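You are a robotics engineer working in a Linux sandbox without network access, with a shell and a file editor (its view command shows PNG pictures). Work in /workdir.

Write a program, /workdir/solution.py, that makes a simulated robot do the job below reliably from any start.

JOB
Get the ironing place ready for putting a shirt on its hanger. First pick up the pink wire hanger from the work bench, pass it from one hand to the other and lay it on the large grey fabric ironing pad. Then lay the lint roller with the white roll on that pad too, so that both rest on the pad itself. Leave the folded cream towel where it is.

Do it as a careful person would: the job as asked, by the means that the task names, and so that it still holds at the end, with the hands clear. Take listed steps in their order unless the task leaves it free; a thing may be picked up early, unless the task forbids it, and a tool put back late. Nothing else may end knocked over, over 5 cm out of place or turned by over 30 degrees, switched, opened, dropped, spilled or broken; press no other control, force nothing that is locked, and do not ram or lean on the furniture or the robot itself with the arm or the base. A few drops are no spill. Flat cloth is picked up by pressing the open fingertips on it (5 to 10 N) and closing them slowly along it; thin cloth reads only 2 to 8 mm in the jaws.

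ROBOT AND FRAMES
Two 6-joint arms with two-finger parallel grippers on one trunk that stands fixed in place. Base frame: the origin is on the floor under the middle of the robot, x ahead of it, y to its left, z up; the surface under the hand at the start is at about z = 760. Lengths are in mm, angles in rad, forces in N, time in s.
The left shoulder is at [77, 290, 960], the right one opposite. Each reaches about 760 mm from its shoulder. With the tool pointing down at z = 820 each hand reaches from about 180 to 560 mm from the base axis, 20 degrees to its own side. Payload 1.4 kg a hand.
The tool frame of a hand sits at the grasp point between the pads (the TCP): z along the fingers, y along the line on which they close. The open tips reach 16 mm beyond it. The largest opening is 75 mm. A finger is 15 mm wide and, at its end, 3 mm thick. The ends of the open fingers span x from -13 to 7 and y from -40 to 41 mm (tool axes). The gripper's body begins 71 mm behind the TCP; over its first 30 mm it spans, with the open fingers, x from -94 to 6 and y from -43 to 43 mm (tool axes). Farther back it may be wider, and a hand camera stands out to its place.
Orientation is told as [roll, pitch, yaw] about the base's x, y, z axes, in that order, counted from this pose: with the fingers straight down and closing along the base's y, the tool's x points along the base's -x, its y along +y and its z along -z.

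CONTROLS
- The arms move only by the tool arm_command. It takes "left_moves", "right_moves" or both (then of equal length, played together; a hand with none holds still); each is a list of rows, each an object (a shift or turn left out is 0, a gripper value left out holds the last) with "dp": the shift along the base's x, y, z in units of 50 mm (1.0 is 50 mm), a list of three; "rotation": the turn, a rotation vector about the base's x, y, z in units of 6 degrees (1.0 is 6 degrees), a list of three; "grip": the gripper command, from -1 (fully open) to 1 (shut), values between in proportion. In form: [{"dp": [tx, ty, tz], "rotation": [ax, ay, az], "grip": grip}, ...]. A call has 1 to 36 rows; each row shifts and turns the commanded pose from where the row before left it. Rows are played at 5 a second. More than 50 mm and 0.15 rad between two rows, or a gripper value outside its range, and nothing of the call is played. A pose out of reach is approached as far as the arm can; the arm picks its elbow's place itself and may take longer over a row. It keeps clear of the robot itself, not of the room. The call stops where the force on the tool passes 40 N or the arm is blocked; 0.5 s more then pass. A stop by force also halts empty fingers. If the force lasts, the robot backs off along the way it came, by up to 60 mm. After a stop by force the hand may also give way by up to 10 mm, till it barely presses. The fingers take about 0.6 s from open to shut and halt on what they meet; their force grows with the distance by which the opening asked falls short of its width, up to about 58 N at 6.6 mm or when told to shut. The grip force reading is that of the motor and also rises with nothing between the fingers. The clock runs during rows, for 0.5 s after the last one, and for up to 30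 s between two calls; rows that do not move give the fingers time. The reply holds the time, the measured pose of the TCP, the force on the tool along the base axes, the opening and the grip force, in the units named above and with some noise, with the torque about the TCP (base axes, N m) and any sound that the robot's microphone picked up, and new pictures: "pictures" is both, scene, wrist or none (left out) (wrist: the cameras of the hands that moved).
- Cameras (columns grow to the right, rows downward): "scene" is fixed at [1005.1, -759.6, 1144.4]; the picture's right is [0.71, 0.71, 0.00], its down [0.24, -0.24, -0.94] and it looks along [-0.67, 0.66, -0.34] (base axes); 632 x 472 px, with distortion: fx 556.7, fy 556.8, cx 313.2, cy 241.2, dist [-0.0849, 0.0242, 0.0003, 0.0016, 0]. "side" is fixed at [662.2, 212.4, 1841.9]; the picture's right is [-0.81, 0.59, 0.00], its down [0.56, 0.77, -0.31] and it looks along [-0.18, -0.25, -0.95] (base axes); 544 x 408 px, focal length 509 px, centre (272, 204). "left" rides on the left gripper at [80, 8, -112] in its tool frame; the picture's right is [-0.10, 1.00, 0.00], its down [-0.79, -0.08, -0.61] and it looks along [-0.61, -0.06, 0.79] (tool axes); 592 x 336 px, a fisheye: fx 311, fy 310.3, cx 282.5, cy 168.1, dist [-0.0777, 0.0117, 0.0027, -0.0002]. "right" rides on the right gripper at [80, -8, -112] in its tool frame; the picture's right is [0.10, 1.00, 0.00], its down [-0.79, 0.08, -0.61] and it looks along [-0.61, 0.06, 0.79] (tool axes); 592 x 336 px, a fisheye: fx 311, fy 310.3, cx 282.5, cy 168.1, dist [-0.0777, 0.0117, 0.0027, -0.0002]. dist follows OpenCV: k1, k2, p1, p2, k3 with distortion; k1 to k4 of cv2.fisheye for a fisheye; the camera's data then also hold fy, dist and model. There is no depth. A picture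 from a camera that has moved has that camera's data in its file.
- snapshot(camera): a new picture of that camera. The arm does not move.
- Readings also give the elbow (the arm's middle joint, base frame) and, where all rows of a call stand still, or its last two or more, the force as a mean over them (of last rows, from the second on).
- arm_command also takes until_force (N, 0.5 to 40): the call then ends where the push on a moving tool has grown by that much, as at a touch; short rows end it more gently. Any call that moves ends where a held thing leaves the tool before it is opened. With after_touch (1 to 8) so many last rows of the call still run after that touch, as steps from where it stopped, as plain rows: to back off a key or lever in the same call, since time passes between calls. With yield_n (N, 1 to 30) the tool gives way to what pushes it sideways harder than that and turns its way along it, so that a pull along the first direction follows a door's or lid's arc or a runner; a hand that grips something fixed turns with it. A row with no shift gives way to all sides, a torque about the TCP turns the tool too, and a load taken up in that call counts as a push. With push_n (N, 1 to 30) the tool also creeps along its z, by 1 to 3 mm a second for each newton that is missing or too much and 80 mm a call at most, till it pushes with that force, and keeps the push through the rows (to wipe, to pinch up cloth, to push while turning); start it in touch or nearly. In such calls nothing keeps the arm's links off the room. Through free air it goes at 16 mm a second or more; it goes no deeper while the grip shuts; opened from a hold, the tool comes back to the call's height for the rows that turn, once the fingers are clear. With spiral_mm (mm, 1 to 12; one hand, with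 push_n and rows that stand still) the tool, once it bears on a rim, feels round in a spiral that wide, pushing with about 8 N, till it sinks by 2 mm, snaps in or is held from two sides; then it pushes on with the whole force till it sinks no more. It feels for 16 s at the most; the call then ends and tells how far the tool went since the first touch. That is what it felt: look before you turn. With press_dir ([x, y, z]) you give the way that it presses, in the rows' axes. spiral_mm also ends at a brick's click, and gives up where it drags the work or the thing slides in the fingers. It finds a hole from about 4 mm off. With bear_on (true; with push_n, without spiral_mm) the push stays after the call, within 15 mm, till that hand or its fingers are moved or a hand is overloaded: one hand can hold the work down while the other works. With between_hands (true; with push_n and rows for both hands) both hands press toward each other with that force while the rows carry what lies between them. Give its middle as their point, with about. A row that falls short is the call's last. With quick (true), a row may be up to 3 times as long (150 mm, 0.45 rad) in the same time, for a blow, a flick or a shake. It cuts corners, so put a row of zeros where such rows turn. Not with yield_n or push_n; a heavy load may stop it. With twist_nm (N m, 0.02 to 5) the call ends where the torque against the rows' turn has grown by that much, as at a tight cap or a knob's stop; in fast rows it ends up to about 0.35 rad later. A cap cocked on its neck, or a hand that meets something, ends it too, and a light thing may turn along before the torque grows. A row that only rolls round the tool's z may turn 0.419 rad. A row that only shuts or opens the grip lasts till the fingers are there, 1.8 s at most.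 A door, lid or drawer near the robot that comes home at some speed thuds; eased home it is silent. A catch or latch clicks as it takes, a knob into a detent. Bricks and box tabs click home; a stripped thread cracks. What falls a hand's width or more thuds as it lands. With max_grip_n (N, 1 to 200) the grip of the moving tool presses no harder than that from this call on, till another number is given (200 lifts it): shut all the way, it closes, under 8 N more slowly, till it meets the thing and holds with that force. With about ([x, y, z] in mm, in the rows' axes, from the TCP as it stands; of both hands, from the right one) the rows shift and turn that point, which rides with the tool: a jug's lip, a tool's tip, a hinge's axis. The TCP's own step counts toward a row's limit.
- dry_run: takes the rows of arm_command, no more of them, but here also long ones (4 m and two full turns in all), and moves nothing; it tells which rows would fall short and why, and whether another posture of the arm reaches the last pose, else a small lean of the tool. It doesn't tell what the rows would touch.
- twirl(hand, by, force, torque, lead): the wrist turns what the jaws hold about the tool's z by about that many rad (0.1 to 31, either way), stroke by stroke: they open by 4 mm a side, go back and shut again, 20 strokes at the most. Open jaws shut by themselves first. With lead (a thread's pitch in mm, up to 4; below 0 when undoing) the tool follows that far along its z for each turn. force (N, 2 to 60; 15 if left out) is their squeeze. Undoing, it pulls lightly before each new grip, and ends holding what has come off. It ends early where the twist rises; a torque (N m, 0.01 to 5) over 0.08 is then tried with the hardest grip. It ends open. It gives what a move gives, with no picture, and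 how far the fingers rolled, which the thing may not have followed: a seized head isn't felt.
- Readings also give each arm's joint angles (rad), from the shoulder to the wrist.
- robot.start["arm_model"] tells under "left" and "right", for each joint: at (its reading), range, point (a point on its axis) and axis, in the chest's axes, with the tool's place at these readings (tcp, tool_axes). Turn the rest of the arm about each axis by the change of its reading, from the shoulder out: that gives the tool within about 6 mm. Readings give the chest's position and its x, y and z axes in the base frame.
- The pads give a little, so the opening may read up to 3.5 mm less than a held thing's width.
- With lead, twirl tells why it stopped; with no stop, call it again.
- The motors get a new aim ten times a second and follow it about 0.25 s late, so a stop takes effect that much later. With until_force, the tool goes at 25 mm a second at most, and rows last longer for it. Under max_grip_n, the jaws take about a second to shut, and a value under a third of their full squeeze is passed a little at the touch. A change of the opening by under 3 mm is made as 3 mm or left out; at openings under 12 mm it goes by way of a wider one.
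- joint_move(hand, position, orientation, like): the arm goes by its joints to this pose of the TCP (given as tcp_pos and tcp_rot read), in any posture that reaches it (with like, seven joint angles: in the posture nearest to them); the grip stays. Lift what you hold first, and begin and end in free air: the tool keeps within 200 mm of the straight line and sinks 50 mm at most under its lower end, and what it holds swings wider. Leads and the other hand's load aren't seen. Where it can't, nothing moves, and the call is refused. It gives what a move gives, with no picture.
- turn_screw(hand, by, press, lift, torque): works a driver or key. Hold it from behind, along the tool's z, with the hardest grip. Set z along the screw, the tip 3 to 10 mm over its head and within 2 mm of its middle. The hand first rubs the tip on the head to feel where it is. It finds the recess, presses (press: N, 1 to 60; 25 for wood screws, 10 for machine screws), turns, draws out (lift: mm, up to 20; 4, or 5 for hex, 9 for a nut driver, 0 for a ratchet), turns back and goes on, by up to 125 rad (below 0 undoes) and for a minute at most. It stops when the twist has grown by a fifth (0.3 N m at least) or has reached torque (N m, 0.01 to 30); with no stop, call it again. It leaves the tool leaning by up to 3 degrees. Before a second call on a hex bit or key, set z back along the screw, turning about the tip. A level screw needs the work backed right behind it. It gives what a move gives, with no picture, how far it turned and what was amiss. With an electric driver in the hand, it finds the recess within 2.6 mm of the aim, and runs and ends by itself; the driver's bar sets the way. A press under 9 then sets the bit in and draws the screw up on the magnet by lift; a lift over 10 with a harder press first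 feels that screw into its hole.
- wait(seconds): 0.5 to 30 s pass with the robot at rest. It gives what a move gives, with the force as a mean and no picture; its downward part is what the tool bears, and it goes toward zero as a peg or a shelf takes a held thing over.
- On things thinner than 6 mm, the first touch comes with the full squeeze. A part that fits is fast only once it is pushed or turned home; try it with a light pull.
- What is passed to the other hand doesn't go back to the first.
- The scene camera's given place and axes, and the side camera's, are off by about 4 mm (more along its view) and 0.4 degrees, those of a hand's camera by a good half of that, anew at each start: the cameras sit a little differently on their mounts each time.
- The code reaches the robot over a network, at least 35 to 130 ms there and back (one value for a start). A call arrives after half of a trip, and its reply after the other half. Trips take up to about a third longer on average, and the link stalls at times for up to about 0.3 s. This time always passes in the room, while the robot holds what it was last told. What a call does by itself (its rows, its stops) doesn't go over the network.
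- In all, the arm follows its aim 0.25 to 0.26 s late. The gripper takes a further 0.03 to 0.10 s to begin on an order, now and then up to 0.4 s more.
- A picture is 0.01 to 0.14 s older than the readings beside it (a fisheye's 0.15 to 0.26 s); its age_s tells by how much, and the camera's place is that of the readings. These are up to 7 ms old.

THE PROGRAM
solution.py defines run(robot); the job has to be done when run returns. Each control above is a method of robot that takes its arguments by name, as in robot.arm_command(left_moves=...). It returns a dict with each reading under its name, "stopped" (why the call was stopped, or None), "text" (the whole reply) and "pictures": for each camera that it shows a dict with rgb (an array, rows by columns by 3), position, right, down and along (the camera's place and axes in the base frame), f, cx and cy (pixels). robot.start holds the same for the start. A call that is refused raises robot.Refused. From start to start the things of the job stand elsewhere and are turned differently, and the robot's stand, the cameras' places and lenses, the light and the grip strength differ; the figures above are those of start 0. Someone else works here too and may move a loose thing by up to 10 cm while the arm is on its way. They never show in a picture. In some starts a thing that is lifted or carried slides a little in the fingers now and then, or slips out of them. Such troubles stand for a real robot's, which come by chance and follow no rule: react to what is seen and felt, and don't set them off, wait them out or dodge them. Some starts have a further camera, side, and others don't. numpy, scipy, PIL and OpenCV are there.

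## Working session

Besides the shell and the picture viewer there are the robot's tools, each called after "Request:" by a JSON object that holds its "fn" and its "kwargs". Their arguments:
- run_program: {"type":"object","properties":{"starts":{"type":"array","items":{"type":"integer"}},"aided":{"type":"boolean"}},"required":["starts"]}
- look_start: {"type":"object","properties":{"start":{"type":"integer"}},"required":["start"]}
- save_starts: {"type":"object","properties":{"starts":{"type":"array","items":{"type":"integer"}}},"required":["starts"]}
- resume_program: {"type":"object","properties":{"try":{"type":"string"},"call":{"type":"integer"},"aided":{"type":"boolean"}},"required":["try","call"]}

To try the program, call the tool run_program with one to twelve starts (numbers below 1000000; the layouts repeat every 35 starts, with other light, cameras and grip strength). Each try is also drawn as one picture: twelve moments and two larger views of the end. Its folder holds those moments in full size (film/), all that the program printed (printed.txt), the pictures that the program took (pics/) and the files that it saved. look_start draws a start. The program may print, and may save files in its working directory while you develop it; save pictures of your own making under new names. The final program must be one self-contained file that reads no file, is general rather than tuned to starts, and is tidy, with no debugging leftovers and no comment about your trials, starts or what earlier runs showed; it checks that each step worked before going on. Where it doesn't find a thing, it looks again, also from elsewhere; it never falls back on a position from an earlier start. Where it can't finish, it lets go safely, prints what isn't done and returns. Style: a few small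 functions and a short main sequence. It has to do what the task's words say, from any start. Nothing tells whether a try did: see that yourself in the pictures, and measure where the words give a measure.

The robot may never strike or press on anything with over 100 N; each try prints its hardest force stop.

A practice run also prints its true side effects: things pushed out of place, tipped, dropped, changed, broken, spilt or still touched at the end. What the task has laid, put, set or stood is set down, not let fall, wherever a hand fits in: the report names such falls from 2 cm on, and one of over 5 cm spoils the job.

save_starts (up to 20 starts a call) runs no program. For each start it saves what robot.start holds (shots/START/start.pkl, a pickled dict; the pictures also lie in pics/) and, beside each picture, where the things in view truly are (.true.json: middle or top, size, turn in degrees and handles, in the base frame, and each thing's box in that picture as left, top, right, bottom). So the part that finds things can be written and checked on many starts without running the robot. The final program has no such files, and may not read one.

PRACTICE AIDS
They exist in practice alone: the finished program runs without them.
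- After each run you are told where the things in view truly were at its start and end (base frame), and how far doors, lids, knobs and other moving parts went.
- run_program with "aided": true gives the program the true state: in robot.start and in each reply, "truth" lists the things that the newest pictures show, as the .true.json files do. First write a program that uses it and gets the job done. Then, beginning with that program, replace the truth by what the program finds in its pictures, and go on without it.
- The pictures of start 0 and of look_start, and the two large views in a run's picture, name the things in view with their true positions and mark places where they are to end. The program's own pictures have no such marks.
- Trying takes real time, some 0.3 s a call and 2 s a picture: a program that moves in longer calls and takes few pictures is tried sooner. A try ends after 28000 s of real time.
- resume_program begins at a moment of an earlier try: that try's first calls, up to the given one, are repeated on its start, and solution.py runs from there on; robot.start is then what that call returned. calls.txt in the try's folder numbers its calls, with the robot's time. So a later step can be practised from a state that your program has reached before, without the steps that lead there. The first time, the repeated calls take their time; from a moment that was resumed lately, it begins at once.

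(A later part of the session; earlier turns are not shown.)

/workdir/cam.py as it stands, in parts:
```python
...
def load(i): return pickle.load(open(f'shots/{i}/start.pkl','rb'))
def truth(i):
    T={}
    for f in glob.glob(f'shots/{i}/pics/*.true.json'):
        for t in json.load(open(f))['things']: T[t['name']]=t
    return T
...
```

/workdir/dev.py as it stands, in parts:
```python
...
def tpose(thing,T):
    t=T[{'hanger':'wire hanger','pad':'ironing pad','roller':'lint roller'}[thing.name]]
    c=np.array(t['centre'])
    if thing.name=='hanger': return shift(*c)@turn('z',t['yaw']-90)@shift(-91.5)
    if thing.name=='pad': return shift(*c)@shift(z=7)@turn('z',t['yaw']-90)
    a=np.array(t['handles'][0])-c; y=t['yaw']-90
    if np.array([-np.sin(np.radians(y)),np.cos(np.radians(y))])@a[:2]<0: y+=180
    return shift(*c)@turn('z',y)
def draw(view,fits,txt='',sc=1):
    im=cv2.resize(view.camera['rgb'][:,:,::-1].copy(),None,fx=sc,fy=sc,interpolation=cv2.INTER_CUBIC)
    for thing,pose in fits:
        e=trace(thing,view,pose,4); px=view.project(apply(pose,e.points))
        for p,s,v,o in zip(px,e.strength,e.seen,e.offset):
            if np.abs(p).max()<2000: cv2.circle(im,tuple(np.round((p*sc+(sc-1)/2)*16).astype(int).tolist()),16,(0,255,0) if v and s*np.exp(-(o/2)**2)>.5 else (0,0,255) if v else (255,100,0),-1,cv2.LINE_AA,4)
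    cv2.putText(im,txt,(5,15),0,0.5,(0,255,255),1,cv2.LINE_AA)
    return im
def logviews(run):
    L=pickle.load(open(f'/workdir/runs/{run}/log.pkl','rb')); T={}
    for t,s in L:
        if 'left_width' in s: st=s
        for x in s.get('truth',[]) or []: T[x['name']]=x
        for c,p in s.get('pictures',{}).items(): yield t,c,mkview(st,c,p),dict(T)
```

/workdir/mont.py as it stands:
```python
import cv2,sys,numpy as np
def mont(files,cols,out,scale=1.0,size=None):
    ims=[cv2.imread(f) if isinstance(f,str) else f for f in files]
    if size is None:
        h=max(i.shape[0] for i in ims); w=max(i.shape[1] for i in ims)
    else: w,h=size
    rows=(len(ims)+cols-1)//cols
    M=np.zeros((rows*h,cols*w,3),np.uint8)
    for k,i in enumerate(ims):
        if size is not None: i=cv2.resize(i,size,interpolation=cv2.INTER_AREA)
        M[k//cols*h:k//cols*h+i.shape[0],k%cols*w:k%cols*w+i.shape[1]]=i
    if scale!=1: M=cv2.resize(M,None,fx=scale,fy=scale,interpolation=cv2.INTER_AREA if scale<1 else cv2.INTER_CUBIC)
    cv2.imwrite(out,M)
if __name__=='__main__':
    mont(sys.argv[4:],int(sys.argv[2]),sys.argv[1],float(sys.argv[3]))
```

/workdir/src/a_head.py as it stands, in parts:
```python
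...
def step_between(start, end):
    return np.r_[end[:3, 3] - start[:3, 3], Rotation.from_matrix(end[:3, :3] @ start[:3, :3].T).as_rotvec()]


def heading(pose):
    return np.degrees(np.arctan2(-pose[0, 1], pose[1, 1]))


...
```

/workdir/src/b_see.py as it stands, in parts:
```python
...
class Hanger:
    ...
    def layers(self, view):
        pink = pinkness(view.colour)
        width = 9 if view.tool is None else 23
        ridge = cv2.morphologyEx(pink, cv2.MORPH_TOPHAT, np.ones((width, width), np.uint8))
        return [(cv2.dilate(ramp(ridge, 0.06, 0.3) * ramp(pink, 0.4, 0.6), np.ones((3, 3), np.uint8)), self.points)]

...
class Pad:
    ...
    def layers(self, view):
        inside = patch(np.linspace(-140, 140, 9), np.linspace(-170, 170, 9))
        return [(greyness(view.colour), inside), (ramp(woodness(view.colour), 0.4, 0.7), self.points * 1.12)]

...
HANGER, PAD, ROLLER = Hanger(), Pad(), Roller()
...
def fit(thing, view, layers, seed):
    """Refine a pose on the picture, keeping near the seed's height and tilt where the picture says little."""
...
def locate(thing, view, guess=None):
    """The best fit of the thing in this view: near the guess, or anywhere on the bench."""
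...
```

View /workdir/start0/pics/000_side.png

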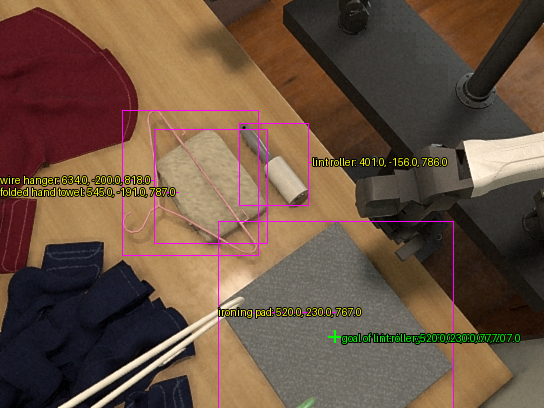

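View /workdir/start0/pics/000_scene.png

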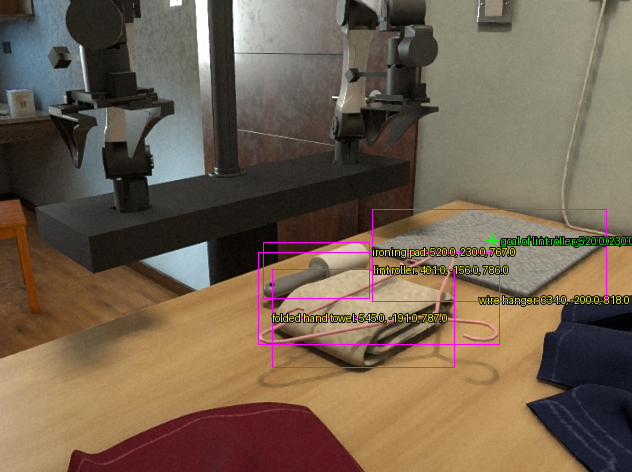

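```bash
cd /workdir && ls runs/007_start30 runs/007_start30/* | head -70; python3 - <<'E'
import pickle,numpy as np
L=pickle.load(open('runs/007_start30/log.pkl','rb'))
for t,s in L:
    if 'text' in s and t in('down','lshut','rdown'): print(t,{k:v for k,v in s.items() if k not in('truth','pictures')})
s=L[0][1]; print(s.keys()); print(s['arm_model']['left'])
print([ (t) for t,s in L])
print(L[0][1]['truth'])
E
cat t1.py
```

```text
runs/007_start30/calls.txt
runs/007_start30/film.png
runs/007_start30/log.pkl
runs/007_start30/printed.txt
runs/007_start30/solution.py

runs/007_start30:
calls.txt
film
film.png
log.pkl
pics
printed.txt
solution.py

runs/007_start30/film:
00_0s.png
01_13s.png
02_17s.png
03_28s.png
04_34s.png
05_44s.png
06_51s.png
07_57s.png
08_64s.png
09_77s.png
10_77s.png
11_84s.png

runs/007_start30/pics:
000_left.json
000_left.png
000_right.json
000_right.png
000_scene.json
000_scene.png
000_side.json
000_side.png
004_left.json
004_left.png
006_left.json
006_left.png
011_left.json
011_left.png
014_scene.json
014_scene.png
020_left.json
020_left.png
022_left.json
022_left.png
025_left.json
025_left.png
030_left.json
030_left.png
033_scene.json
033_scene.png
039_left.json
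039_left.png
041_left.json
041_left.png
043_left.json
043_left.png
048_left.json
048_left.png
052_scene.json
052_scene.png
058_left.json
058_left.png
060_left.json
060_left.png
rdown {'stopped': None, 'text': "t: 19.2\nleft_tcp_pos: [357.8, -13.7, 803.9]\nleft_tcp_rot: [0.007, -0.177, -1.536]\nleft_ft_force: [0.9, 0.6, 0.4]\nleft_mean force: [0.29, 0.46, 0.67]\nleft_torque: [-0.02, 0.05, -0.02]\nleft_width: 51.2\nleft_finger_force: 50.9\nleft_joint angles: [0.834, 0.759, 0.0, 1.473, 0.77, 1.463, -0.693]\nleft_elbow: [194.9, 151.0, 1152.3]\nright_tcp_pos: [199.6, -520.1, 979.7]\nright_tcp_rot: [-0.012, 0.003, 0.0]\nright_ft_force: [-0.7, 2.0, -1.3]\nright_mean force: [-0.92, 1.73, -1.2]\nright_torque: [-0.09, 0.0, -0.03]\nright_width: 75.0\nright_finger_force: 0.1\nright_joint angles: [-0.869, 0.047, 0.0, 1.778, 1.309, 1.581, -0.869]\nright_elbow: [81.1, -325.1, 1224.0]\nleft joints allow a turn about the tool's z of: [1.396, -2.793]\nchest position: [0.1, -0.1, 959.8]\nchest axes: [[1.0, 0.0, 0.0], [0.0, 1.0, 0.0], [0.0, 0.0, 1.0]]", 't': 19.2, 'left_tcp_pos': [357.8, -13.7, 803.9], 'left_tcp_rot': [0.007, -0.177, -1.536], 'left_ft_force': [0.9, 0.6, 0.4], 'left_mean force': [0.29, 0.46, 0.67], 'left_torque': [-0.02, 0.05, -0.02], 'left_width': 51.2, 'left_finger_force': 50.9, 'left_joint angles': [0.834, 0.759, 0.0, 1.473, 0.77, 1.463, -0.693], 'left_elbow': [194.9, 151.0, 1152.3], 'right_tcp_pos': [199.6, -520.1, 979.7], 'right_tcp_rot': [-0.012, 0.003, 0.0], 'right_ft_force': [-0.7, 2.0, -1.3], 'right_mean force': [-0.92, 1.73, -1.2], 'right_torque': [-0.09, 0.0, -0.03], 'right_width': 75.0, 'right_finger_force': 0.1, 'right_joint angles': [-0.869, 0.047, 0.0, 1.778, 1.309, 1.581, -0.869], 'right_elbow': [81.1, -325.1, 1224.0], "left joints allow a turn about the tool's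 z of": [1.396, -2.793], 'chest position': [0.1, -0.1, 959.8], 'chest axes': [[1.0, 0.0, 0.0], [0.0, 1.0, 0.0], [0.0, 0.0, 1.0]]}
rdown {'stopped': "stopped in row 4 (left hand): the force on the tool changed by as much as was asked; the commanded pose now lies on the row's line, as far along as the tool got", 'text': "t: 21.0\nleft_tcp_pos: [355.4, -11.5, 785.7]\nleft_tcp_rot: [0.003, -0.173, -1.536]\nleft_ft_force: [0.2, -0.1, -0.4]\nleft_torque: [-0.01, 0.04, 0.02]\nleft_width: 51.2\nleft_finger_force: 50.7\nleft_joint angles: [0.834, 0.784, 0.0, 1.508, 0.716, 1.463, -0.693]\nleft_elbow: [199.0, 147.0, 1146.9]\nright_tcp_pos: [199.5, -520.0, 979.6]\nright_tcp_rot: [-0.014, 0.005, 0.0]\nright_ft_force: [-0.7, 0.2, -0.5]\nright_torque: [0.0, 0.0, 0.02]\nright_width: 75.0\nright_finger_force: 0.1\nright_joint angles: [-0.869, 0.047, 0.0, 1.778, 1.307, 1.583, -0.869]\nright_elbow: [81.1, -325.1, 1224.0]\nleft joints allow a turn about the tool's z of: [1.396, -2.793]\nchest position: [0.1, -0.1, 959.8]\nchest axes: [[1.0, 0.0, 0.0], [0.0, 1.0, 0.0], [0.0, 0.0, 1.0]]\nstopped in row 4 (left hand): the force on the tool changed by as much as was asked; the commanded pose now lies on the row's line, as far along as the tool got", 't': 21.0, 'left_tcp_pos': [355.4, -11.5, 785.7], 'left_tcp_rot': [0.003, -0.173, -1.536], 'left_ft_force': [0.2, -0.1, -0.4], 'left_torque': [-0.01, 0.04, 0.02], 'left_width': 51.2, 'left_finger_force': 50.7, 'left_joint angles': [0.834, 0.784, 0.0, 1.508, 0.716, 1.463, -0.693], 'left_elbow': [199.0, 147.0, 1146.9], 'right_tcp_pos': [199.5, -520.0, 979.6], 'right_tcp_rot': [-0.014, 0.005, 0.0], 'right_ft_force': [-0.7, 0.2, -0.5], 'right_torque': [0.0, 0.0, 0.02], 'right_width': 75.0, 'right_finger_force': 0.1, 'right_joint angles': [-0.869, 0.047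, 0.0, 1.778, 1.307, 1.583, -0.869], 'right_elbow': [81.1, -325.1, 1224.0], "left joints allow a turn about the tool's z of": [1.396, -2.793], 'chest position': [0.1, -0.1, 959.8], 'chest axes': [[1.0, 0.0, 0.0], [0.0, 1.0, 0.0], [0.0, 0.0, 1.0]], 'stopped in row 4 (left hand)': "the force on the tool changed by as much as was asked; the commanded pose now lies on the row's line, as far along as the tool got"}
rdown {'stopped': None, 'text': "t: 39.7\nleft_tcp_pos: [359.9, -116.1, 799.6]\nleft_tcp_rot: [0.002, -0.283, -1.538]\nleft_ft_force: [-5.0, 4.6, -1.0]\nleft_mean force: [-4.1, 5.59, 0.01]\nleft_torque: [-0.12, 0.0, 0.03]\nleft_width: 29.1\nleft_finger_force: 51.3\nleft_joint angles: [0.942, 1.023, 0.0, 1.004, 0.878, 1.415, -0.576]\nleft_elbow: [204.0, 101.1, 1096.9]\nright_tcp_pos: [199.4, -520.0, 979.6]\nright_tcp_rot: [-0.014, 0.005, 0.0]\nright_ft_force: [-0.2, -0.3, 0.6]\nright_mean force: [0.16, -0.1, 0.08]\nright_torque: [0.01, 0.0, 0.01]\nright_width: 75.0\nright_finger_force: 0.1\nright_joint angles: [-0.869, 0.047, 0.0, 1.778, 1.307, 1.583, -0.869]\nright_elbow: [81.1, -325.1, 1224.0]\nleft joints allow a turn about the tool's z of: [1.396, -2.618]\nchest position: [0.1, -0.1, 959.8]\nchest axes: [[1.0, 0.0, 0.0], [0.0, 1.0, 0.0], [0.0, 0.0, 1.0]]", 't': 39.7, 'left_tcp_pos': [359.9, -116.1, 799.6], 'left_tcp_rot': [0.002, -0.283, -1.538], 'left_ft_force': [-5.0, 4.6, -1.0], 'left_mean force': [-4.1, 5.59, 0.01], 'left_torque': [-0.12, 0.0, 0.03], 'left_width': 29.1, 'left_finger_force': 51.3, 'left_joint angles': [0.942, 1.023, 0.0, 1.004, 0.878, 1.415, -0.576], 'left_elbow': [204.0, 101.1, 1096.9], 'right_tcp_pos': [199.4, -520.0, 979.6], 'right_tcp_rot': [-0.014, 0.005, 0.0], 'right_ft_force': [-0.2, -0.3, 0.6], 'right_mean force': [0.16, -0.1, 0.08],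 'right_torque': [0.01, 0.0, 0.01], 'right_width': 75.0, 'right_finger_force': 0.1, 'right_joint angles': [-0.869, 0.047, 0.0, 1.778, 1.307, 1.583, -0.869], 'right_elbow': [81.1, -325.1, 1224.0], "left joints allow a turn about the tool's z of": [1.396, -2.618], 'chest position': [0.1, -0.1, 959.8], 'chest axes': [[1.0, 0.0, 0.0], [0.0, 1.0, 0.0], [0.0, 0.0, 1.0]]}
rdown {'stopped': "stopped in row 2 (left hand): the force on the tool changed by as much as was asked; the commanded pose now lies on the row's line, as far along as the tool got", 'text': "t: 40.9\nleft_tcp_pos: [360.2, -117.4, 792.3]\nleft_tcp_rot: [0.002, -0.284, -1.537]\nleft_ft_force: [4.8, -5.7, -1.1]\nleft_torque: [-0.13, 0.04, -0.01]\nleft_width: 29.1\nleft_finger_force: 50.8\nleft_joint angles: [0.942, 1.038, 0.0, 1.005, 0.86, 1.414, -0.576]\nleft_elbow: [205.1, 100.1, 1094.1]\nright_tcp_pos: [199.4, -520.0, 979.6]\nright_tcp_rot: [-0.014, 0.005, 0.0]\nright_ft_force: [0.4, -0.4, -0.2]\nright_torque: [0.0, -0.01, 0.01]\nright_width: 75.0\nright_finger_force: 0.0\nright_joint angles: [-0.869, 0.047, 0.0, 1.778, 1.307, 1.583, -0.869]\nright_elbow: [81.1, -325.1, 1224.0]\nleft joints allow a turn about the tool's z of: [1.396, -2.618]\nchest position: [0.1, -0.1, 959.8]\nchest axes: [[1.0, 0.0, 0.0], [0.0, 1.0, 0.0], [0.0, 0.0, 1.0]]\nstopped in row 2 (left hand): the force on the tool changed by as much as was asked; the commanded pose now lies on the row's line, as far along as the tool got", 't': 40.9, 'left_tcp_pos': [360.2, -117.4, 792.3], 'left_tcp_rot': [0.002, -0.284, -1.537], 'left_ft_force': [4.8, -5.7, -1.1], 'left_torque': [-0.13, 0.04, -0.01], 'left_width': 29.1, 'left_finger_force': 50.8, 'left_joint angles': [0.942, 1.038, 0.0, 1.005, 0.86, 1.414, -0.576], 'left_elbow': [205.1, 100.1, 1094.1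], 'right_tcp_pos': [199.4, -520.0, 979.6], 'right_tcp_rot': [-0.014, 0.005, 0.0], 'right_ft_force': [0.4, -0.4, -0.2], 'right_torque': [0.0, -0.01, 0.01], 'right_width': 75.0, 'right_finger_force': 0.0, 'right_joint angles': [-0.869, 0.047, 0.0, 1.778, 1.307, 1.583, -0.869], 'right_elbow': [81.1, -325.1, 1224.0], "left joints allow a turn about the tool's z of": [1.396, -2.618], 'chest position': [0.1, -0.1, 959.8], 'chest axes': [[1.0, 0.0, 0.0], [0.0, 1.0, 0.0], [0.0, 0.0, 1.0]], 'stopped in row 2 (left hand)': "the force on the tool changed by as much as was asked; the commanded pose now lies on the row's line, as far along as the tool got"}
rdown {'stopped': None, 'text': "t: 58.9\nleft_tcp_pos: [360.5, -84.2, 805.4]\nleft_tcp_rot: [0.003, -0.182, -1.498]\nleft_ft_force: [0.6, 0.7, 0.0]\nleft_mean force: [0.01, 0.71, 0.66]\nleft_torque: [-0.04, 0.05, -0.01]\nleft_width: 24.1\nleft_finger_force: 51.4\nleft_joint angles: [0.923, 0.991, 0.0, 1.037, 0.958, 1.475, -0.567]\nleft_elbow: [205.0, 108.1, 1105.0]\nright_tcp_pos: [199.4, -520.0, 979.6]\nright_tcp_rot: [-0.014, 0.005, 0.0]\nright_ft_force: [-0.5, 0.0, -0.7]\nright_mean force: [-0.16, -0.19, 0.03]\nright_torque: [0.02, 0.03, -0.02]\nright_width: 75.0\nright_finger_force: 0.0\nright_joint angles: [-0.869, 0.047, 0.0, 1.778, 1.307, 1.583, -0.869]\nright_elbow: [81.1, -325.1, 1224.0]\nleft joints allow a turn about the tool's z of: [1.396, -2.618]\nchest position: [0.1, -0.1, 959.8]\nchest axes: [[1.0, 0.0, 0.0], [0.0, 1.0, 0.0], [0.0, 0.0, 1.0]]", 't': 58.9, 'left_tcp_pos': [360.5, -84.2, 805.4], 'left_tcp_rot': [0.003, -0.182, -1.498], 'left_ft_force': [0.6, 0.7, 0.0], 'left_mean force': [0.01, 0.71, 0.66], 'left_torque': [-0.04, 0.05, -0.01], 'left_width': 24.1, 'left_finger_force': 51.4, 'left_joint angles': [0.923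, 0.991, 0.0, 1.037, 0.958, 1.475, -0.567], 'left_elbow': [205.0, 108.1, 1105.0], 'right_tcp_pos': [199.4, -520.0, 979.6], 'right_tcp_rot': [-0.014, 0.005, 0.0], 'right_ft_force': [-0.5, 0.0, -0.7], 'right_mean force': [-0.16, -0.19, 0.03], 'right_torque': [0.02, 0.03, -0.02], 'right_width': 75.0, 'right_finger_force': 0.0, 'right_joint angles': [-0.869, 0.047, 0.0, 1.778, 1.307, 1.583, -0.869], 'right_elbow': [81.1, -325.1, 1224.0], "left joints allow a turn about the tool's z of": [1.396, -2.618], 'chest position': [0.1, -0.1, 959.8], 'chest axes': [[1.0, 0.0, 0.0], [0.0, 1.0, 0.0], [0.0, 0.0, 1.0]]}
rdown {'stopped': "stopped in row 1 (left hand): the force on the tool changed by as much as was asked; the commanded pose now lies on the row's line, as far along as the tool got", 'text': "t: 59.8\nleft_tcp_pos: [360.0, -83.8, 805.2]\nleft_tcp_rot: [0.0, -0.178, -1.497]\nleft_ft_force: [-4.1, 5.5, -1.0]\nleft_torque: [-0.08, 0.02, -0.01]\nleft_width: 24.1\nleft_finger_force: 51.1\nleft_joint angles: [0.923, 0.995, 0.0, 1.031, 0.965, 1.475, -0.567]\nleft_elbow: [206.0, 108.0, 1104.1]\nright_tcp_pos: [199.4, -520.0, 979.6]\nright_tcp_rot: [-0.014, 0.005, 0.0]\nright_ft_force: [0.6, 0.7, 0.5]\nright_torque: [-0.02, 0.0, 0.04]\nright_width: 75.0\nright_finger_force: 0.0\nright_joint angles: [-0.869, 0.047, 0.0, 1.778, 1.307, 1.583, -0.869]\nright_elbow: [81.1, -325.1, 1224.0]\nleft joints allow a turn about the tool's z of: [1.396, -2.618]\nchest position: [0.1, -0.1, 959.8]\nchest axes: [[1.0, 0.0, 0.0], [0.0, 1.0, 0.0], [0.0, 0.0, 1.0]]\nstopped in row 1 (left hand): the force on the tool changed by as much as was asked; the commanded pose now lies on the row's line, as far along as the tool got", 't': 59.8, 'left_tcp_pos': [360.0, -83.8, 805.2], 'left_tcp_rot': [0.0, -0.178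, -1.497], 'left_ft_force': [-4.1, 5.5, -1.0], 'left_torque': [-0.08, 0.02, -0.01], 'left_width': 24.1, 'left_finger_force': 51.1, 'left_joint angles': [0.923, 0.995, 0.0, 1.031, 0.965, 1.475, -0.567], 'left_elbow': [206.0, 108.0, 1104.1], 'right_tcp_pos': [199.4, -520.0, 979.6], 'right_tcp_rot': [-0.014, 0.005, 0.0], 'right_ft_force': [0.6, 0.7, 0.5], 'right_torque': [-0.02, 0.0, 0.04], 'right_width': 75.0, 'right_finger_force': 0.0, 'right_joint angles': [-0.869, 0.047, 0.0, 1.778, 1.307, 1.583, -0.869], 'right_elbow': [81.1, -325.1, 1224.0], "left joints allow a turn about the tool's z of": [1.396, -2.618], 'chest position': [0.1, -0.1, 959.8], 'chest axes': [[1.0, 0.0, 0.0], [0.0, 1.0, 0.0], [0.0, 0.0, 1.0]], 'stopped in row 1 (left hand)': "the force on the tool changed by as much as was asked; the commanded pose now lies on the row's line, as far along as the tool got"}
rdown {'stopped': None, 'text': "t: 78.5\nleft_tcp_pos: [364.4, -98.3, 801.5]\nleft_tcp_rot: [0.002, -0.236, -1.463]\nleft_ft_force: [-3.4, 5.6, -0.2]\nleft_mean force: [-0.84, 1.57, 0.26]\nleft_torque: [-0.14, -0.04, 0.01]\nleft_width: 26.9\nleft_finger_force: 50.8\nleft_joint angles: [0.923, 1.009, 0.0, 1.021, 0.908, 1.452, -0.527]\nleft_elbow: [207.0, 106.0, 1101.3]\nright_tcp_pos: [199.4, -520.0, 979.6]\nright_tcp_rot: [-0.012, 0.005, 0.0]\nright_ft_force: [0.1, -0.3, 0.5]\nright_mean force: [-0.27, 0.24, -0.03]\nright_torque: [-0.01, 0.01, -0.03]\nright_width: 75.0\nright_finger_force: 0.1\nright_joint angles: [-0.869, 0.047, 0.0, 1.778, 1.307, 1.583, -0.869]\nright_elbow: [81.1, -325.1, 1224.0]\nleft joints allow a turn about the tool's z of: [1.571, -2.618]\nchest position: [0.1, -0.1, 959.8]\nchest axes: [[1.0, 0.0, 0.0], [0.0, 1.0, 0.0], [0.0, 0.0, 1.0]]", 't': 78.5, 'left_tcp_pos': [364.4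, -98.3, 801.5], 'left_tcp_rot': [0.002, -0.236, -1.463], 'left_ft_force': [-3.4, 5.6, -0.2], 'left_mean force': [-0.84, 1.57, 0.26], 'left_torque': [-0.14, -0.04, 0.01], 'left_width': 26.9, 'left_finger_force': 50.8, 'left_joint angles': [0.923, 1.009, 0.0, 1.021, 0.908, 1.452, -0.527], 'left_elbow': [207.0, 106.0, 1101.3], 'right_tcp_pos': [199.4, -520.0, 979.6], 'right_tcp_rot': [-0.012, 0.005, 0.0], 'right_ft_force': [0.1, -0.3, 0.5], 'right_mean force': [-0.27, 0.24, -0.03], 'right_torque': [-0.01, 0.01, -0.03], 'right_width': 75.0, 'right_finger_force': 0.1, 'right_joint angles': [-0.869, 0.047, 0.0, 1.778, 1.307, 1.583, -0.869], 'right_elbow': [81.1, -325.1, 1224.0], "left joints allow a turn about the tool's z of": [1.571, -2.618], 'chest position': [0.1, -0.1, 959.8], 'chest axes': [[1.0, 0.0, 0.0], [0.0, 1.0, 0.0], [0.0, 0.0, 1.0]]}
rdown {'stopped': "stopped in row 3 (left hand): the force on the tool changed by as much as was asked; the commanded pose now lies on the row's line, as far along as the tool got", 'text': "t: 79.9\nleft_tcp_pos: [364.3, -99.6, 791.8]\nleft_tcp_rot: [0.0, -0.232, -1.464]\nleft_ft_force: [1.1, -1.7, -0.9]\nleft_torque: [-0.07, -0.03, -0.01]\nleft_width: 26.9\nleft_finger_force: 50.4\nleft_joint angles: [0.925, 1.031, 0.0, 1.019, 0.892, 1.452, -0.527]\nleft_elbow: [208.0, 103.0, 1096.1]\nright_tcp_pos: [199.4, -520.0, 979.6]\nright_tcp_rot: [-0.012, 0.005, 0.0]\nright_ft_force: [0.0, 0.3, 0.1]\nright_torque: [-0.01, 0.01, 0.0]\nright_width: 75.0\nright_finger_force: 0.1\nright_joint angles: [-0.869, 0.047, 0.0, 1.778, 1.307, 1.583, -0.869]\nright_elbow: [81.1, -325.1, 1224.0]\nleft joints allow a turn about the tool's z of: [1.571, -2.618]\nchest position: [0.1, -0.1, 959.8]\nchest axes: [[1.0, 0.0, 0.0], [0.0, 1.0, 0.0], [0.0, 0.0,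 1.0]]\nstopped in row 3 (left hand): the force on the tool changed by as much as was asked; the commanded pose now lies on the row's line, as far along as the tool got", 't': 79.9, 'left_tcp_pos': [364.3, -99.6, 791.8], 'left_tcp_rot': [0.0, -0.232, -1.464], 'left_ft_force': [1.1, -1.7, -0.9], 'left_torque': [-0.07, -0.03, -0.01], 'left_width': 26.9, 'left_finger_force': 50.4, 'left_joint angles': [0.925, 1.031, 0.0, 1.019, 0.892, 1.452, -0.527], 'left_elbow': [208.0, 103.0, 1096.1], 'right_tcp_pos': [199.4, -520.0, 979.6], 'right_tcp_rot': [-0.012, 0.005, 0.0], 'right_ft_force': [0.0, 0.3, 0.1], 'right_torque': [-0.01, 0.01, 0.0], 'right_width': 75.0, 'right_finger_force': 0.1, 'right_joint angles': [-0.869, 0.047, 0.0, 1.778, 1.307, 1.583, -0.869], 'right_elbow': [81.1, -325.1, 1224.0], "left joints allow a turn about the tool's z of": [1.571, -2.618], 'chest position': [0.1, -0.1, 959.8], 'chest axes': [[1.0, 0.0, 0.0], [0.0, 1.0, 0.0], [0.0, 0.0, 1.0]], 'stopped in row 3 (left hand)': "the force on the tool changed by as much as was asked; the commanded pose now lies on the row's line, as far along as the tool got"}
dict_keys(['stopped', 'text', 't', 'left_tcp_pos', 'left_tcp_rot', 'left_ft_force', 'left_torque', 'left_width', 'left_finger_force', 'left_joint angles', 'left_elbow', 'right_tcp_pos', 'right_tcp_rot', 'right_ft_force', 'right_torque', 'right_width', 'right_finger_force', 'right_joint angles', 'right_elbow', 'chest position', 'chest axes', 'truth', 'pictures', 'arm_model'])
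{'at': [0.4283, 0.07819, 0.0, 1.67848, 1.38335, 1.56207, 0.42551], 'range': [[-2.58309, 3.01942], [-1.53589, 2.05949], [0.0, 0.0], [0.03491, 3.05433], [-1.53589, 1.53589], [0.03491, 3.10669], [-2.05949, 2.05949]], 'point': [[60.0, 300.0, -40.9], [78.2, 291.7, 0.0], [78.2, 291.7, 0.0], [96.9, 283.1, 263.2], [326.1, 178.5, 276.9], [362.1, 162.0, 202.9], [326.1, 178.1, 167.6]], 'axis': [[0.0, 0.0, -1.0], [0.4154, 0.9096, 0.0], [0.0, 0.0, 0.0], [0.4154, 0.9096, 0.0], [0.4154, 0.9096, 0.0], [0.9096, -0.4154, 0.0016], [0.0022, 0.0086, 1.0]], 'slides': [False, False, False, False, False, False, False], 'tcp': [281.8, 177.1, 36.7], 'tool_axes': [[-1.0, 0.0028, 0.0021], [0.0028, 1.0, -0.0087], [-0.0022, -0.0086, -1.0]]}
['start', 'x', 'rhover', 'rhover_left', 'rnear', 'rnear_left', 'rat', 'rshut', 'rlift', 'rlift_left', 'rside', 'rside', 'rside_scene', 'rdown', 'rdown', 'ropen', 'rup', 'rup_left', 'rhover', 'rhover_left', 'rnear', 'rnear_left', 'rat', 'rshut', 'rlift', 'rlift_left', 'rside', 'rside', 'rside_scene', 'rdown', 'rdown', 'ropen', 'rup', 'rup_left', 'rhover', 'rhover_left', 'rnear', 'rnear_left', 'rat', 'rshut', 'rlift', 'rlift_left', 'rside', 'rside', 'rside_scene', 'rdown', 'rdown', 'ropen', 'rup', 'rup_left', 'rhover', 'rhover_left', 'rnear', 'rnear_left', 'rat', 'rshut', 'rlift', 'rlift_left', 'rside', 'rside', 'rside_scene', 'rdown', 'rdown', 'ropen', 'rup', 'rup_left']
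[{'name': 'wire hanger', 'centre': [584.0, -150.0, 818.0], 'size': [407.0, 5.0, 227.0], 'yaw': 90.0, 'tilt': 90, 'foot_top_z': [815.0, 820.0]}, {'name': 'ironing pad', 'centre': [470.0, 280.0, 767.0], 'size': [380.0, 320.0, 14.0], 'yaw': 90.0, 'tilt': 0, 'foot_top_z': [760.0, 774.0]}, {'name': 'lint roller', 'centre': [355.0, -55.0, 786.0], 'size': [217.0, 51.0, 51.0], 'yaw': 92.0, 'tilt': 0, 'foot_top_z': [760.0, 811.0], 'handles': [[357.0, -111.0, 786.0]]}, {'name': 'folded hand towel', 'centre': [495.0, -141.0, 787.0], 'size': [238.0, 176.0, 55.0], 'yaw': 90.0, 'tilt': 0, 'foot_top_z': [750.0, 823.0]}, {'name': 'left bench drawer', 'centre': [412.0, 233.0, 632.0], 'handles': [[213.0, 233.0, 655.0]], 'moves': 'slides', 'axis': [-1.0, 0.0, 0.0], 'now': 0.0, 'shut_open': [0.0, 330.0]}, {'name': 'middle bench drawer', 'centre': [412.0, -220.0, 632.0], 'handles': [[213.0, -220.0, 655.0]], 'moves': 'slides', 'axis': [-1.0, 0.0, 0.0], 'now': 0.0, 'shut_open': [0.0, 330.0]}, {'name': 'right bench drawer', 'centre': [412.0, -673.0, 632.0], 'handles': [[213.0, -673.0, 655.0]], 'moves': 'slides', 'axis': [-1.0, 0.0, 0.0], 'now': 0.0, 'shut_open': [0.0, 330.0]}, {'name': 'bench light switch rocker', 'centre': [280.0, 545.0, 1243.0], 'handles': [[280.0, 545.0, 1223.0]], 'moves': 'turns', 'axis': [1.0, 0.0, 0.0], 'pivot': [280.0, 546.0, 1243.0], 'now': 7.0, 'shut_open': [-7.0, 7.0]}]
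from dev import *
from multiprocessing import Pool
cv2.setNumThreads(1)
def job(i):
    s=load(i);T=truth(i); out=[]
    for c,p in s['pictures'].items():
        v=mkview(s,c,p)
        for th in THINGS:
            f=locate(th,v); d=step_between(tpose(th,T),f.pose)
            out.append((i,c,th.name,f.score,f.seen,np.r_[d[:3],np.degrees(d[3:])]))
    return out
THINGS=[t for t in (HANGER,PAD,ROLLER) if t.name in sys.argv[1:]]
R=sum(Pool(2).map(job,range(35)),[])
for th in THINGS:
    for c in ('scene','side','left','right'):
        r=[x for x in R if x[1]==c and x[2]==th.name]
        ok=[np.linalg.norm(x[5][:2])<70 and np.abs(x[5][3:]).max()<15 for x in r]
        good=[x for x,o in zip(r,ok) if o]; bad=[x for x,o in zip(r,ok) if not o]
        print(th.name,c,len(good),'scores',np.percentile([x[3] for x in good],[0,10,50]).round(2).tolist(),'rms',np.sqrt(np.mean([x[5]**2 for x in good],0)),'bad',[(x[0],round(float(x[3]),2),round(float(x[4]),2)) for x in bad])
```

```bash
cd /workdir && cat > t5.py <<'E'
from dev import *
for run in ['004_start0','004_start9','004_start17']:
    print(run)
    for t,c,v,T in logviews(run):
        if c not in('left','right') or t=='start': continue
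        out=''
        for th in (HANGER,PAD,ROLLER):
            if th is ROLLER and not t.startswith('r') or th is PAD and t.split('_')[0] not in('over','up','rover','rlow','rup'): continue
            if th is HANGER and t.split('_')[0] in('rhover','rnear','rat','rlift') or th is ROLLER and t.startswith('rback'): continue
            g=tpose(th,T); f=locate(th,v,g); d=step_between(g,f.pose)
            out+=f' | {th.name[0]} {f.score:.2f} {f.seen:.2f} {np.r_[d[:3],np.degrees(d[3:])].round().astype(int)}'
            if th is HANGER and t.split('_')[0] in('at','lift','mid','lat','rback','over'):
                h=np.linalg.inv(v.tool)@f.pose; s=-h[:3,3]@h[:3,1]; out+=f' wire {h[:3,3]+s*h[:3,1]} s={s:.0f}'
        print(f'{t:12s}',out)
E
OMP_NUM_THREADS=1 python3 t5.py; python3 - <<'E'
import sys; sys.path.insert(0,'/workdir')
from dev import *
print([(i,*tpose(ROLLER,truth(i))[:2,3].astype(int).tolist(),int(heading(tpose(ROLLER,truth(i)))),*[int(x) for x in truth(i)['ironing pad']['centre'][:2]]) for i in range(35)])
E
```

```text
004_start0
hover_right   | h 0.98 0.83 [ 4 -7  2 -2 -3  1]
near_right    | h 0.97 0.68 [ 2 -4  3 -2 -3  1]
at_right      | h 0.88 0.40 [ 0 -3  5 -1 -2  1] wire [-2.7 -0.6 -9.3] s=-154
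lift_right    | h 0.87 0.45 [ 0 -3  8 -1 -2  1] wire [ -3.2  -0.7 -10.4] s=-153
mid_left      | h 0.82 0.62 [-4  3 -8 -3  3  0] wire [-80.5  -5.5  98.5] s=115
mid_right     | h 0.92 0.45 [ 1  8 15 -2 -3  1] wire [-2.3 -1.2 -7.9] s=-155
lhover_left   | h 0.93 0.66 [-1  7 -5 -3  3 -1]
lnear_left    | h 0.92 0.66 [ 1  6 -5 -3  3 -1]
lat_left      | h 0.83 0.60 [ 2  5 -4 -3  3 -1] wire [ 4.   2.3 19.5] s=30
rback_left    | h 0.97 0.42 [ 3  5 -3 -3  3 -1] wire [ 3.6  1.2 17.5] s=31
rback_right   | h 0.95 0.80 [ 5  4 17 -3 -3  0] wire [15.2 -8.7 47.6] s=-167
over_left     | h 0.96 0.42 [ 1  2 -3 -4  2 -1] wire [ 3.7  1.6 17.5] s=32 | p 0.94 0.46 [ -2   0 -10   0   2  -1]
up_left       | h 0.99 0.57 [-5  4 -6  1  2 -1] | p 1.00 0.49 [-6  3 -9  1  2 -1]
rhover_left   | r 0.91 0.54 [ 3  8 -5  0  0 -1]
rnear_left    | r 0.83 0.58 [ 5 10 -2  2  0 -1]
rat_left      | r 0.87 0.50 [ 6  9 -1  2  0 -1]
rlift_left    | r 0.93 0.37 [ -1  13 -15   1   0  -2]
rover_left    | h 0.76 0.23 [ 2  6 -4  1  1 -1] | p 1.00 0.41 [ 3  4 -7  1  2 -1] | r 0.75 1.00 [-2  7 -8  2  0 -1]
rlow_left     | h 0.92 0.28 [ 3  6 -4  1  2 -1] | p 1.00 0.42 [ 4  4 -8  1  2 -1] | r 0.64 1.00 [ -1  -1 -11   2   0  -1]
rdown_left    | h 0.97 0.34 [ 6  3 -5  1  2 -1] | r 0.38 1.00 [ -3 -21 -12   2   0  -1]
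rup_left      | h 0.99 0.30 [-1  6 -6  1  2 -1] | p 1.00 0.46 [-1  3 -9  1  2  0] | r 0.73 1.00 [-4 14 -7  2  0 -1]
004_start9
hover_right   | h 0.98 0.76 [-4 12  4  2  2  2]
near_right    | h 0.93 0.55 [-3  9  3  2  1  1]
at_right      | h 0.88 0.39 [-1  6  1  2  1  1] wire [ 0.7 -0.7  2.8] s=-161
lift_right    | h 0.89 0.44 [ 0  6 12  3  7  2] wire [ 0.7 -0.4  2.9] s=-162
mid_left      | h 0.85 0.59 [ -7 -15  12   0   0  -7] wire [-87.4 -11.1  70.9] s=116
mid_right     | h 0.92 0.44 [-2  1  6  1  8  1] wire [ 0.6 -0.5  2.7] s=-161
lhover_left   | h 0.95 0.70 [ 11 -13  13  -1  -2  -7]
lnear_left    | h 0.95 0.69 [  8 -13  13  -1  -2  -7]
lat_left      | h 0.89 0.54 [  4 -12  14  -1  -1  -7] wire [-2.6 10.2 -4.7] s=35
rback_left    | h 0.96 0.42 [  4 -13  11  -1  -3  -6] wire [-1.9  1.7 -8. ] s=37
rback_right   | h 0.66 0.76 [ -3   4 -12  -1   2   2] wire [18.3 -7.2 73.6] s=-177
over_left     | h 0.96 0.42 [ 3 -6 10  1 -3 -6] wire [-1.9  2.  -7.8] s=37 | p 0.66 0.41 [17 31 10 -1 -2 -5]
up_left       | h 0.99 0.60 [19  0  7  2 -5 -6] | p 0.83 0.52 [29  8  8 -1 -3 -9]
rhover_left   | r 0.91 0.73 [  9 -29  16  -1   0  -4]
rnear_left    | r 0.81 0.71 [  4 -25  15  -1   0  -4]
rat_left      | r 0.27 0.55 [ 1 -2  1  0  0 -6]
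rlift_left    | r 0.15 0.50 [-1  0  0  0  0 -5]
rover_left    | h 0.52 0.34 [ 58 -24   7  -1  -1  -5] | p 0.35 0.45 [  1 -41  -9   0   0   9] | r 0.21 0.81 [ 48 -16   4  -1   0 -20]
rlow_left     | h 0.45 0.39 [ 60 -27   9   0  -1  -3] | p 0.44 0.45 [ 11 -59  -2  -1   0   7] | r 0.19 0.76 [ 38 -14   6  -3  -1 -18]
rdown_left    | h 0.37 0.39 [ 41 -27  -1   0   0  -2] | r 0.14 0.82 [ -1 -28   4   0   0  20]
rup_left      | h 0.54 0.45 [44 -9 12 -1 -2 -7] | p 0.42 0.52 [  9 -56  -8   0   1   6] | r 0.22 0.70 [ 43   0   0  -1   0 -23]
004_start17
hover_right   | h 0.98 0.80 [ 12 -12   8   0  -3  -3]
near_right    | h 0.96 0.70 [  9 -10   8   0  -3  -3]
at_right      | h 0.91 0.43 [  6 -10   5   2  -6  -3] wire [-1.8  1.9 -6.7] s=-150
lift_right    | h 0.89 0.45 [ 6 -9 11  1 -1 -3] wire [-1.9 -0.1 -7.2] s=-152
mid_left      | h 0.81 0.69 [ 7 -4 -7 -6  0  5] wire [-47.8  -2.6  97.4] s=89
mid_right     | h 0.94 0.45 [ 4  4 16  0 -3 -3] wire [-1.9 -0.7 -7.1] s=-153
lhover_left   | h 0.92 0.64 [-7 -4 -7 -6  1  5]
lnear_left    | h 0.82 0.63 [-8 -4 -7 -6  1  5]
lat_left      | h 0.85 0.55 [-6 -3 -7 -6  1  5] wire [  1.3 -17.2  21.4] s=33
rback_left    | h 0.95 0.41 [-7 -2 -8 -6  1  4] wire [ 3.4 -5.  20.9] s=37
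rback_right   | h 0.97 0.65 [ 8  4 17  0 -3 -3] wire [11.3  7.4 45.1] s=-165
over_left     | h 0.97 0.41 [-3 -4 -7 -6  0  5] wire [ 3.4 -4.4 20.7] s=37 | p 0.97 0.46 [ -6  -8 -10  -2   1   5]
up_left       | h 0.99 0.61 [ -7 -11  -6  -3   2   5] | p 0.96 0.49 [-9 -9 -9 -2  1  5]
rhover_left   | r 0.87 0.90 [-9 -6 -2  0  0  4]
rnear_left    | r 0.78 0.93 [-7 -5 -3 -1  0  4]
rat_left      | r 0.75 0.93 [-8 -4 -4 -1  0  4]
rlift_left    | r 0.71 0.50 [-8 -6 -3  0  0  4]
rover_left    | h 0.99 0.62 [-6 -4 -9 -2  2  5] | p 0.98 0.54 [ -8  -1 -12  -2   1   5] | r 0.49 0.58 [ 24 -29   5   0   0   1]
rlow_left     | h 0.98 0.61 [ -4  -1 -10  -2   2   5] | p 0.92 0.49 [ -6   1 -13  -2   1   5] | r 0.54 0.35 [ 14  23  -3   0   0 -15]
rdown_left    | h 0.75 0.61 [ -3  -1 -11  -1   1   5] | r 0.30 0.30 [ 26  33 -21   0   0  -2]
rup_left      | h 0.99 0.49 [-5 -3 -8 -2  1  5] | p 0.98 0.51 [ -7   1 -11  -2   1   5] | r 0.17 0.64 [-83  57  -7   0   0  -8]
[(0, 401, -156, 180, 520, 230), (1, 299, -80, 180, 470, 280), (2, 269, -117, -7, 420, 280), (3, 207, -111, 9, 370, 330), (4, 277, -58, 9, 420, 280), (5, 221, -182, 170, 370, 230), (6, 392, -125, -4, 520, 230), (7, 272, -168, 3, 420, 180), (8, 266, -83, 175, 420, 230), (9, 266, -254, 168, 420, 180), (10, 249, -61, -6, 420, 280), (11, 280, -122, 5, 420, 280), (12, 335, -89, -5, 470, 280), (13, 241, -15, -179, 370, 330), (14, 307, -140, 174, 470, 230), (15, 368, -180, -15, 520, 230), (16, 339, 6, 10, 470, 330), (17, 222, -159, 15, 370, 180), (18, 207, -185, -179, 370, 180), (19, 300, -215, -179, 420, 180), (20, 306, -179, -6, 470, 180), (21, 304, -96, 180, 470, 330), (22, 235, -209, 170, 370, 180), (23, 268, -147, -176, 420, 180), (24, 213, -117, 169, 370, 230), (25, 221, -69, 4, 370, 280), (26, 266, -20, -172, 420, 330), (27, 265, -189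, 13, 420, 230), (28, 250, -166, 174, 420, 230), (29, 248, -199, 180, 420, 180), (30, 355, -55, -178, 470, 280), (31, 271, -202, -162, 420, 180), (32, 239, -32, 1, 370, 280), (33, 328, -84, 173, 470, 230), (34, 224, -204, -177, 370, 180)]
```

```bash
cd /workdir && cat > t6.py <<'E'
from dev import *
ims=[]
for run in ['004_start9','004_start17']:
    for t,c,v,T in logviews(run):
        if t in('over_left','up_left','rover_left'):
            fs=[(th,locate(th,v,tpose(th,T))) for th in (HANGER,PAD)]
            ims.append(draw(v,[(th,f.pose) for th,f in fs],run+t+' '.join(f' {f.score:.2f}' for th,f in fs)))
mont(ims,3,'v/a.png')
E
OMP_NUM_THREADS=1 python3 t6.py
```

```text
(no output)
```

View /workdir/v/a.png

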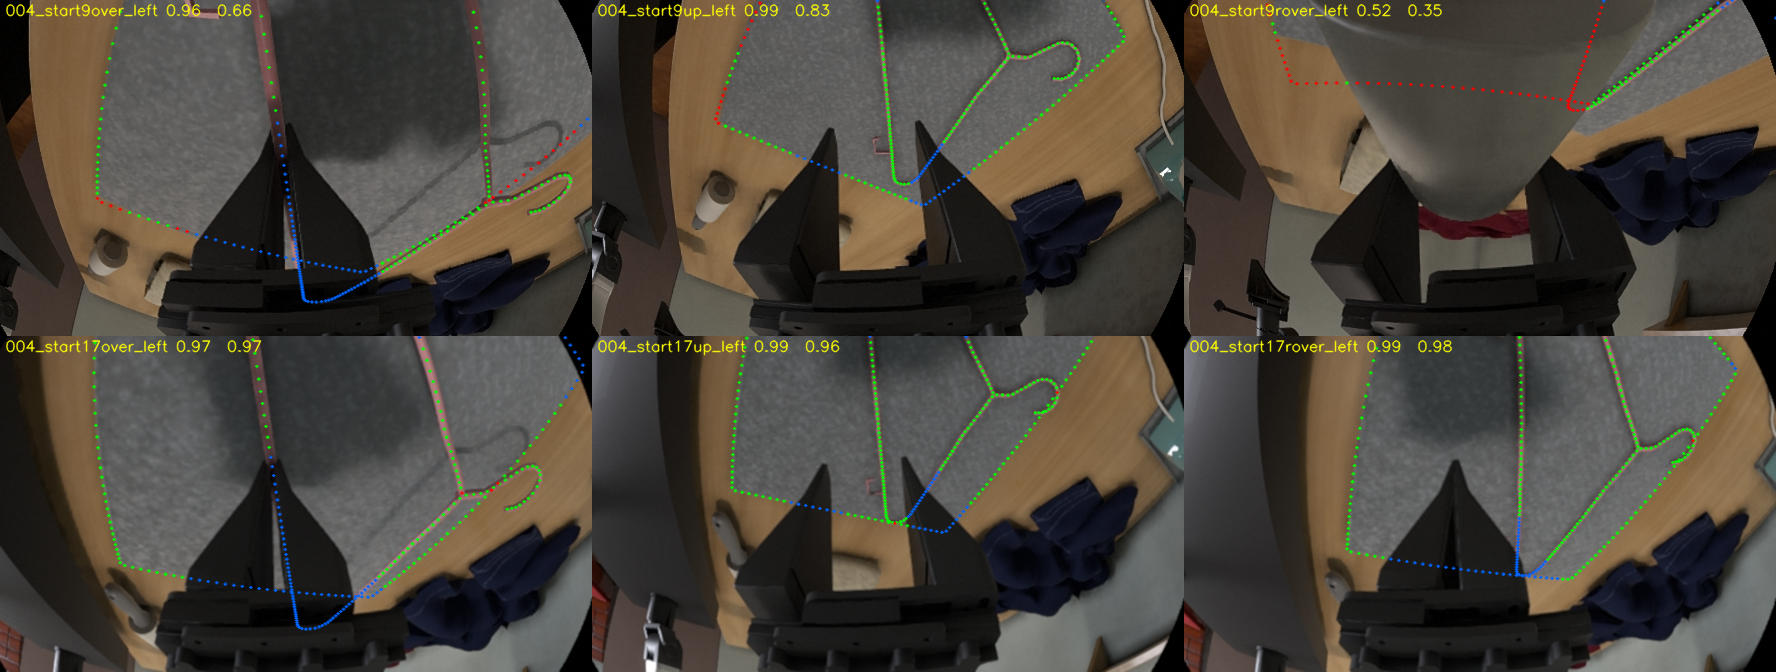

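```bash
cd /workdir && cat > t6.py <<'E'
from dev import *
for n in ('ironing pad','wire hanger','lint roller','folded hand towel'): print(n,{tuple(truth(i)[n]['size']) for i in range(35)})
for t,c,v,T in logviews('004_start9'):
    if t in('over_left','up_left'):
        g=tpose(PAD,T); print(T['ironing pad']); f=locate(PAD,v,g); L=PAD.layers(v)
        for k in range(4):
            d=step_between(g,f.pose); print(t,round(f.score,2),np.r_[d[:3],np.degrees(d[3:])],f.error[:3],np.degrees(f.error[3:])); f=fit(PAD,v,L,f.pose)
E
OMP_NUM_THREADS=1 python3 t6.py
```

```text
ironing pad {(380.0, 320.0, 14.0)}
wire hanger {(407.0, 5.0, 227.0)}
lint roller {(217.0, 51.0, 51.0)}
folded hand towel {(238.0, 176.0, 55.0)}
{'name': 'ironing pad', 'centre': [420.0, 180.0, 767.0], 'size': [380.0, 320.0, 14.0], 'yaw': 90.0, 'tilt': 0, 'foot_top_z': [760.0, 774.0]}
over_left 0.66 [17.  30.8 10.1 -0.5 -2.  -5. ] [ 5.7 19.5  4.9] [1.2 2.4 0.6]
over_left 0.83 [16.4 18.7 13.6  1.8 -2.8 -5.9] [ 5.9 20.1  5.3] [0.5 2.2 0.5]
over_left 0.84 [14.7 12.6 12.2  1.9 -3.4 -5.9] [ 5.7 18.7  5. ] [0.5 2.2 0.5]
over_left 0.89 [12.5  5.5 10.2  1.8 -4.3 -5.9] [ 5.2 16.9  4.5] [0.5 1.9 0.5]
{'name': 'ironing pad', 'centre': [420.0, 180.0, 767.0], 'size': [380.0, 320.0, 14.0], 'yaw': 90.0, 'tilt': 0, 'foot_top_z': [760.0, 774.0]}
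up_left 0.83 [28.9  7.8  7.9 -0.7 -3.  -9.1] [5.7 6.6 1.6] [1.5 2.  2. ]
up_left 0.99 [21.3 -0.7  7.1  1.4 -5.4 -6.4] [2.6 3.2 1.2] [0.8 1.  0.9]
up_left 1.0 [20.1 -2.2  6.9  1.8 -5.9 -6. ] [2.2 2.8 1.1] [0.7 0.9 0.8]
up_left 1.0 [20.  -2.3  6.9  1.8 -5.9 -6. ] [2.2 2.7 1.1] [0.7 0.9 0.8]
```

```bash
cd /workdir && df -h . | tail -1; du -sh runs shots; head -20 runs/007_start30/calls.txt | cut -c1-200; tail -12 runs/004_start0/printed.txt | cut -c1-300; cat summ.py | head -30
```

```text
/dev/vda        252G  1.8G   80G   3% /
259M	runs
137M	shots
1 2.2 s arm_command
2 6.2 s arm_command
3 6.2 s snapshot
4 7.8 s arm_command
5 7.8 s snapshot
6 9.4 s arm_command
7 11.0 s arm_command
8 13.4 s arm_command
9 13.4 s snapshot
10 15.4 s arm_command
11 17.4 s arm_command
12 17.4 s snapshot
13 19.2 s arm_command
14 21.0 s arm_command
15 22.6 s arm_command
16 24.5 s arm_command
17 24.6 s snapshot
18 26.4 s arm_command
19 26.4 s snapshot
20 28.0 s arm_command
   TRUTH rover [('wire hanger', [571.0, 274.0, 776.0], 121.0, 90), ('lint roller', [404.0, -111.0, 786.0], 93.0, 18), ('ironing pad', [520.0, 230.0, 767.0], 90.0, 0)]
  want [501.4 112.5 820. ] [  0.  -31.9 -60. ]
rlow 58.8 None ('l', [502.6, 110.0, 830.6], array([  1. , -33. , -60.7]), [-0.7, -0.5, 1.9], 0.0, 44.1)
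   TRUTH rlow [('wire hanger', [571.0, 274.0, 776.0], 121.0, 90), ('lint roller', [404.0, -111.0, 786.0], 93.0, 18), ('ironing pad', [520.0, 230.0, 767.0], 90.0, 0)]
  want [501.4 112.5 792. ] [  0.  -31.9 -60. ]
rdown 61.2 stopped in row 5 (left hand): the force on the tool changed by as much as was asked; the commanded pose now lies on the row's line, as far along as the tool got ('l', [498.4, 114.0, 792.2], array([ -0.4, -31.6, -60. ]), [1.2, -0.8, -0.9], 0.0, 44.4)
   TRUTH rdown [('wire hanger', [571.0, 274.0, 776.0], 121.0, 90), ('lint roller', [404.0, -111.0, 786.0], 93.0, 18), ('ironing pad', [520.0, 230.0, 767.0], 90.0, 0)]
ropen 63.1 None ('l', [497.7, 113.3, 792.2], array([ -0.3, -31.5, -60.1]), [1.8, 0.1, -0.9], 48.7, 0.1)
  want [472.3 162.9 893.4] [  0.  -31.9 -60. ]
rup 65.2 None ('l', [473.1, 162.2, 892.4], array([ -0.2, -31.9, -59.5]), [0.6, -1.3, -2.3], 48.7, 0.0)
   TRUTH rup [('wire hanger', [571.0, 274.0, 776.0], 121.0, 90), ('lint roller', [404.0, -111.0, 786.0], 93.0, 18), ('ironing pad', [520.0, 230.0, 767.0], 90.0, 0)]
   TRUTH end [('wire hanger', [571.0, 274.0, 776.0], 121.0, 90), ('lint roller', [404.0, -111.0, 786.0], 93.0, 18), ('ironing pad', [520.0, 230.0, 767.0], 90.0, 0)]
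import pickle,json,glob,sys,os
import numpy as np
for i in sorted(int(x) for x in os.listdir('shots')):
    s=pickle.load(open(f'shots/{i}/start.pkl','rb'))
    T={}
    for f in glob.glob(f'shots/{i}/pics/*.true.json'):
        for t in json.load(open(f))['things']: T[t['name']]=t
    print(i,list(s['pictures']),'L',s['left_tcp_pos'],'R',s['right_tcp_pos'],'scene',s['pictures']['scene']['position'], 'side',s['pictures'].get('side',{}).get('position'))
    for n,t in T.items():
        if 'drawer' in n: continue
        print('    ',n,t['centre'],t.get('size'),t.get('yaw'),t.get('tilt'),t.get('foot_top_z'),t.get('handles'))
```

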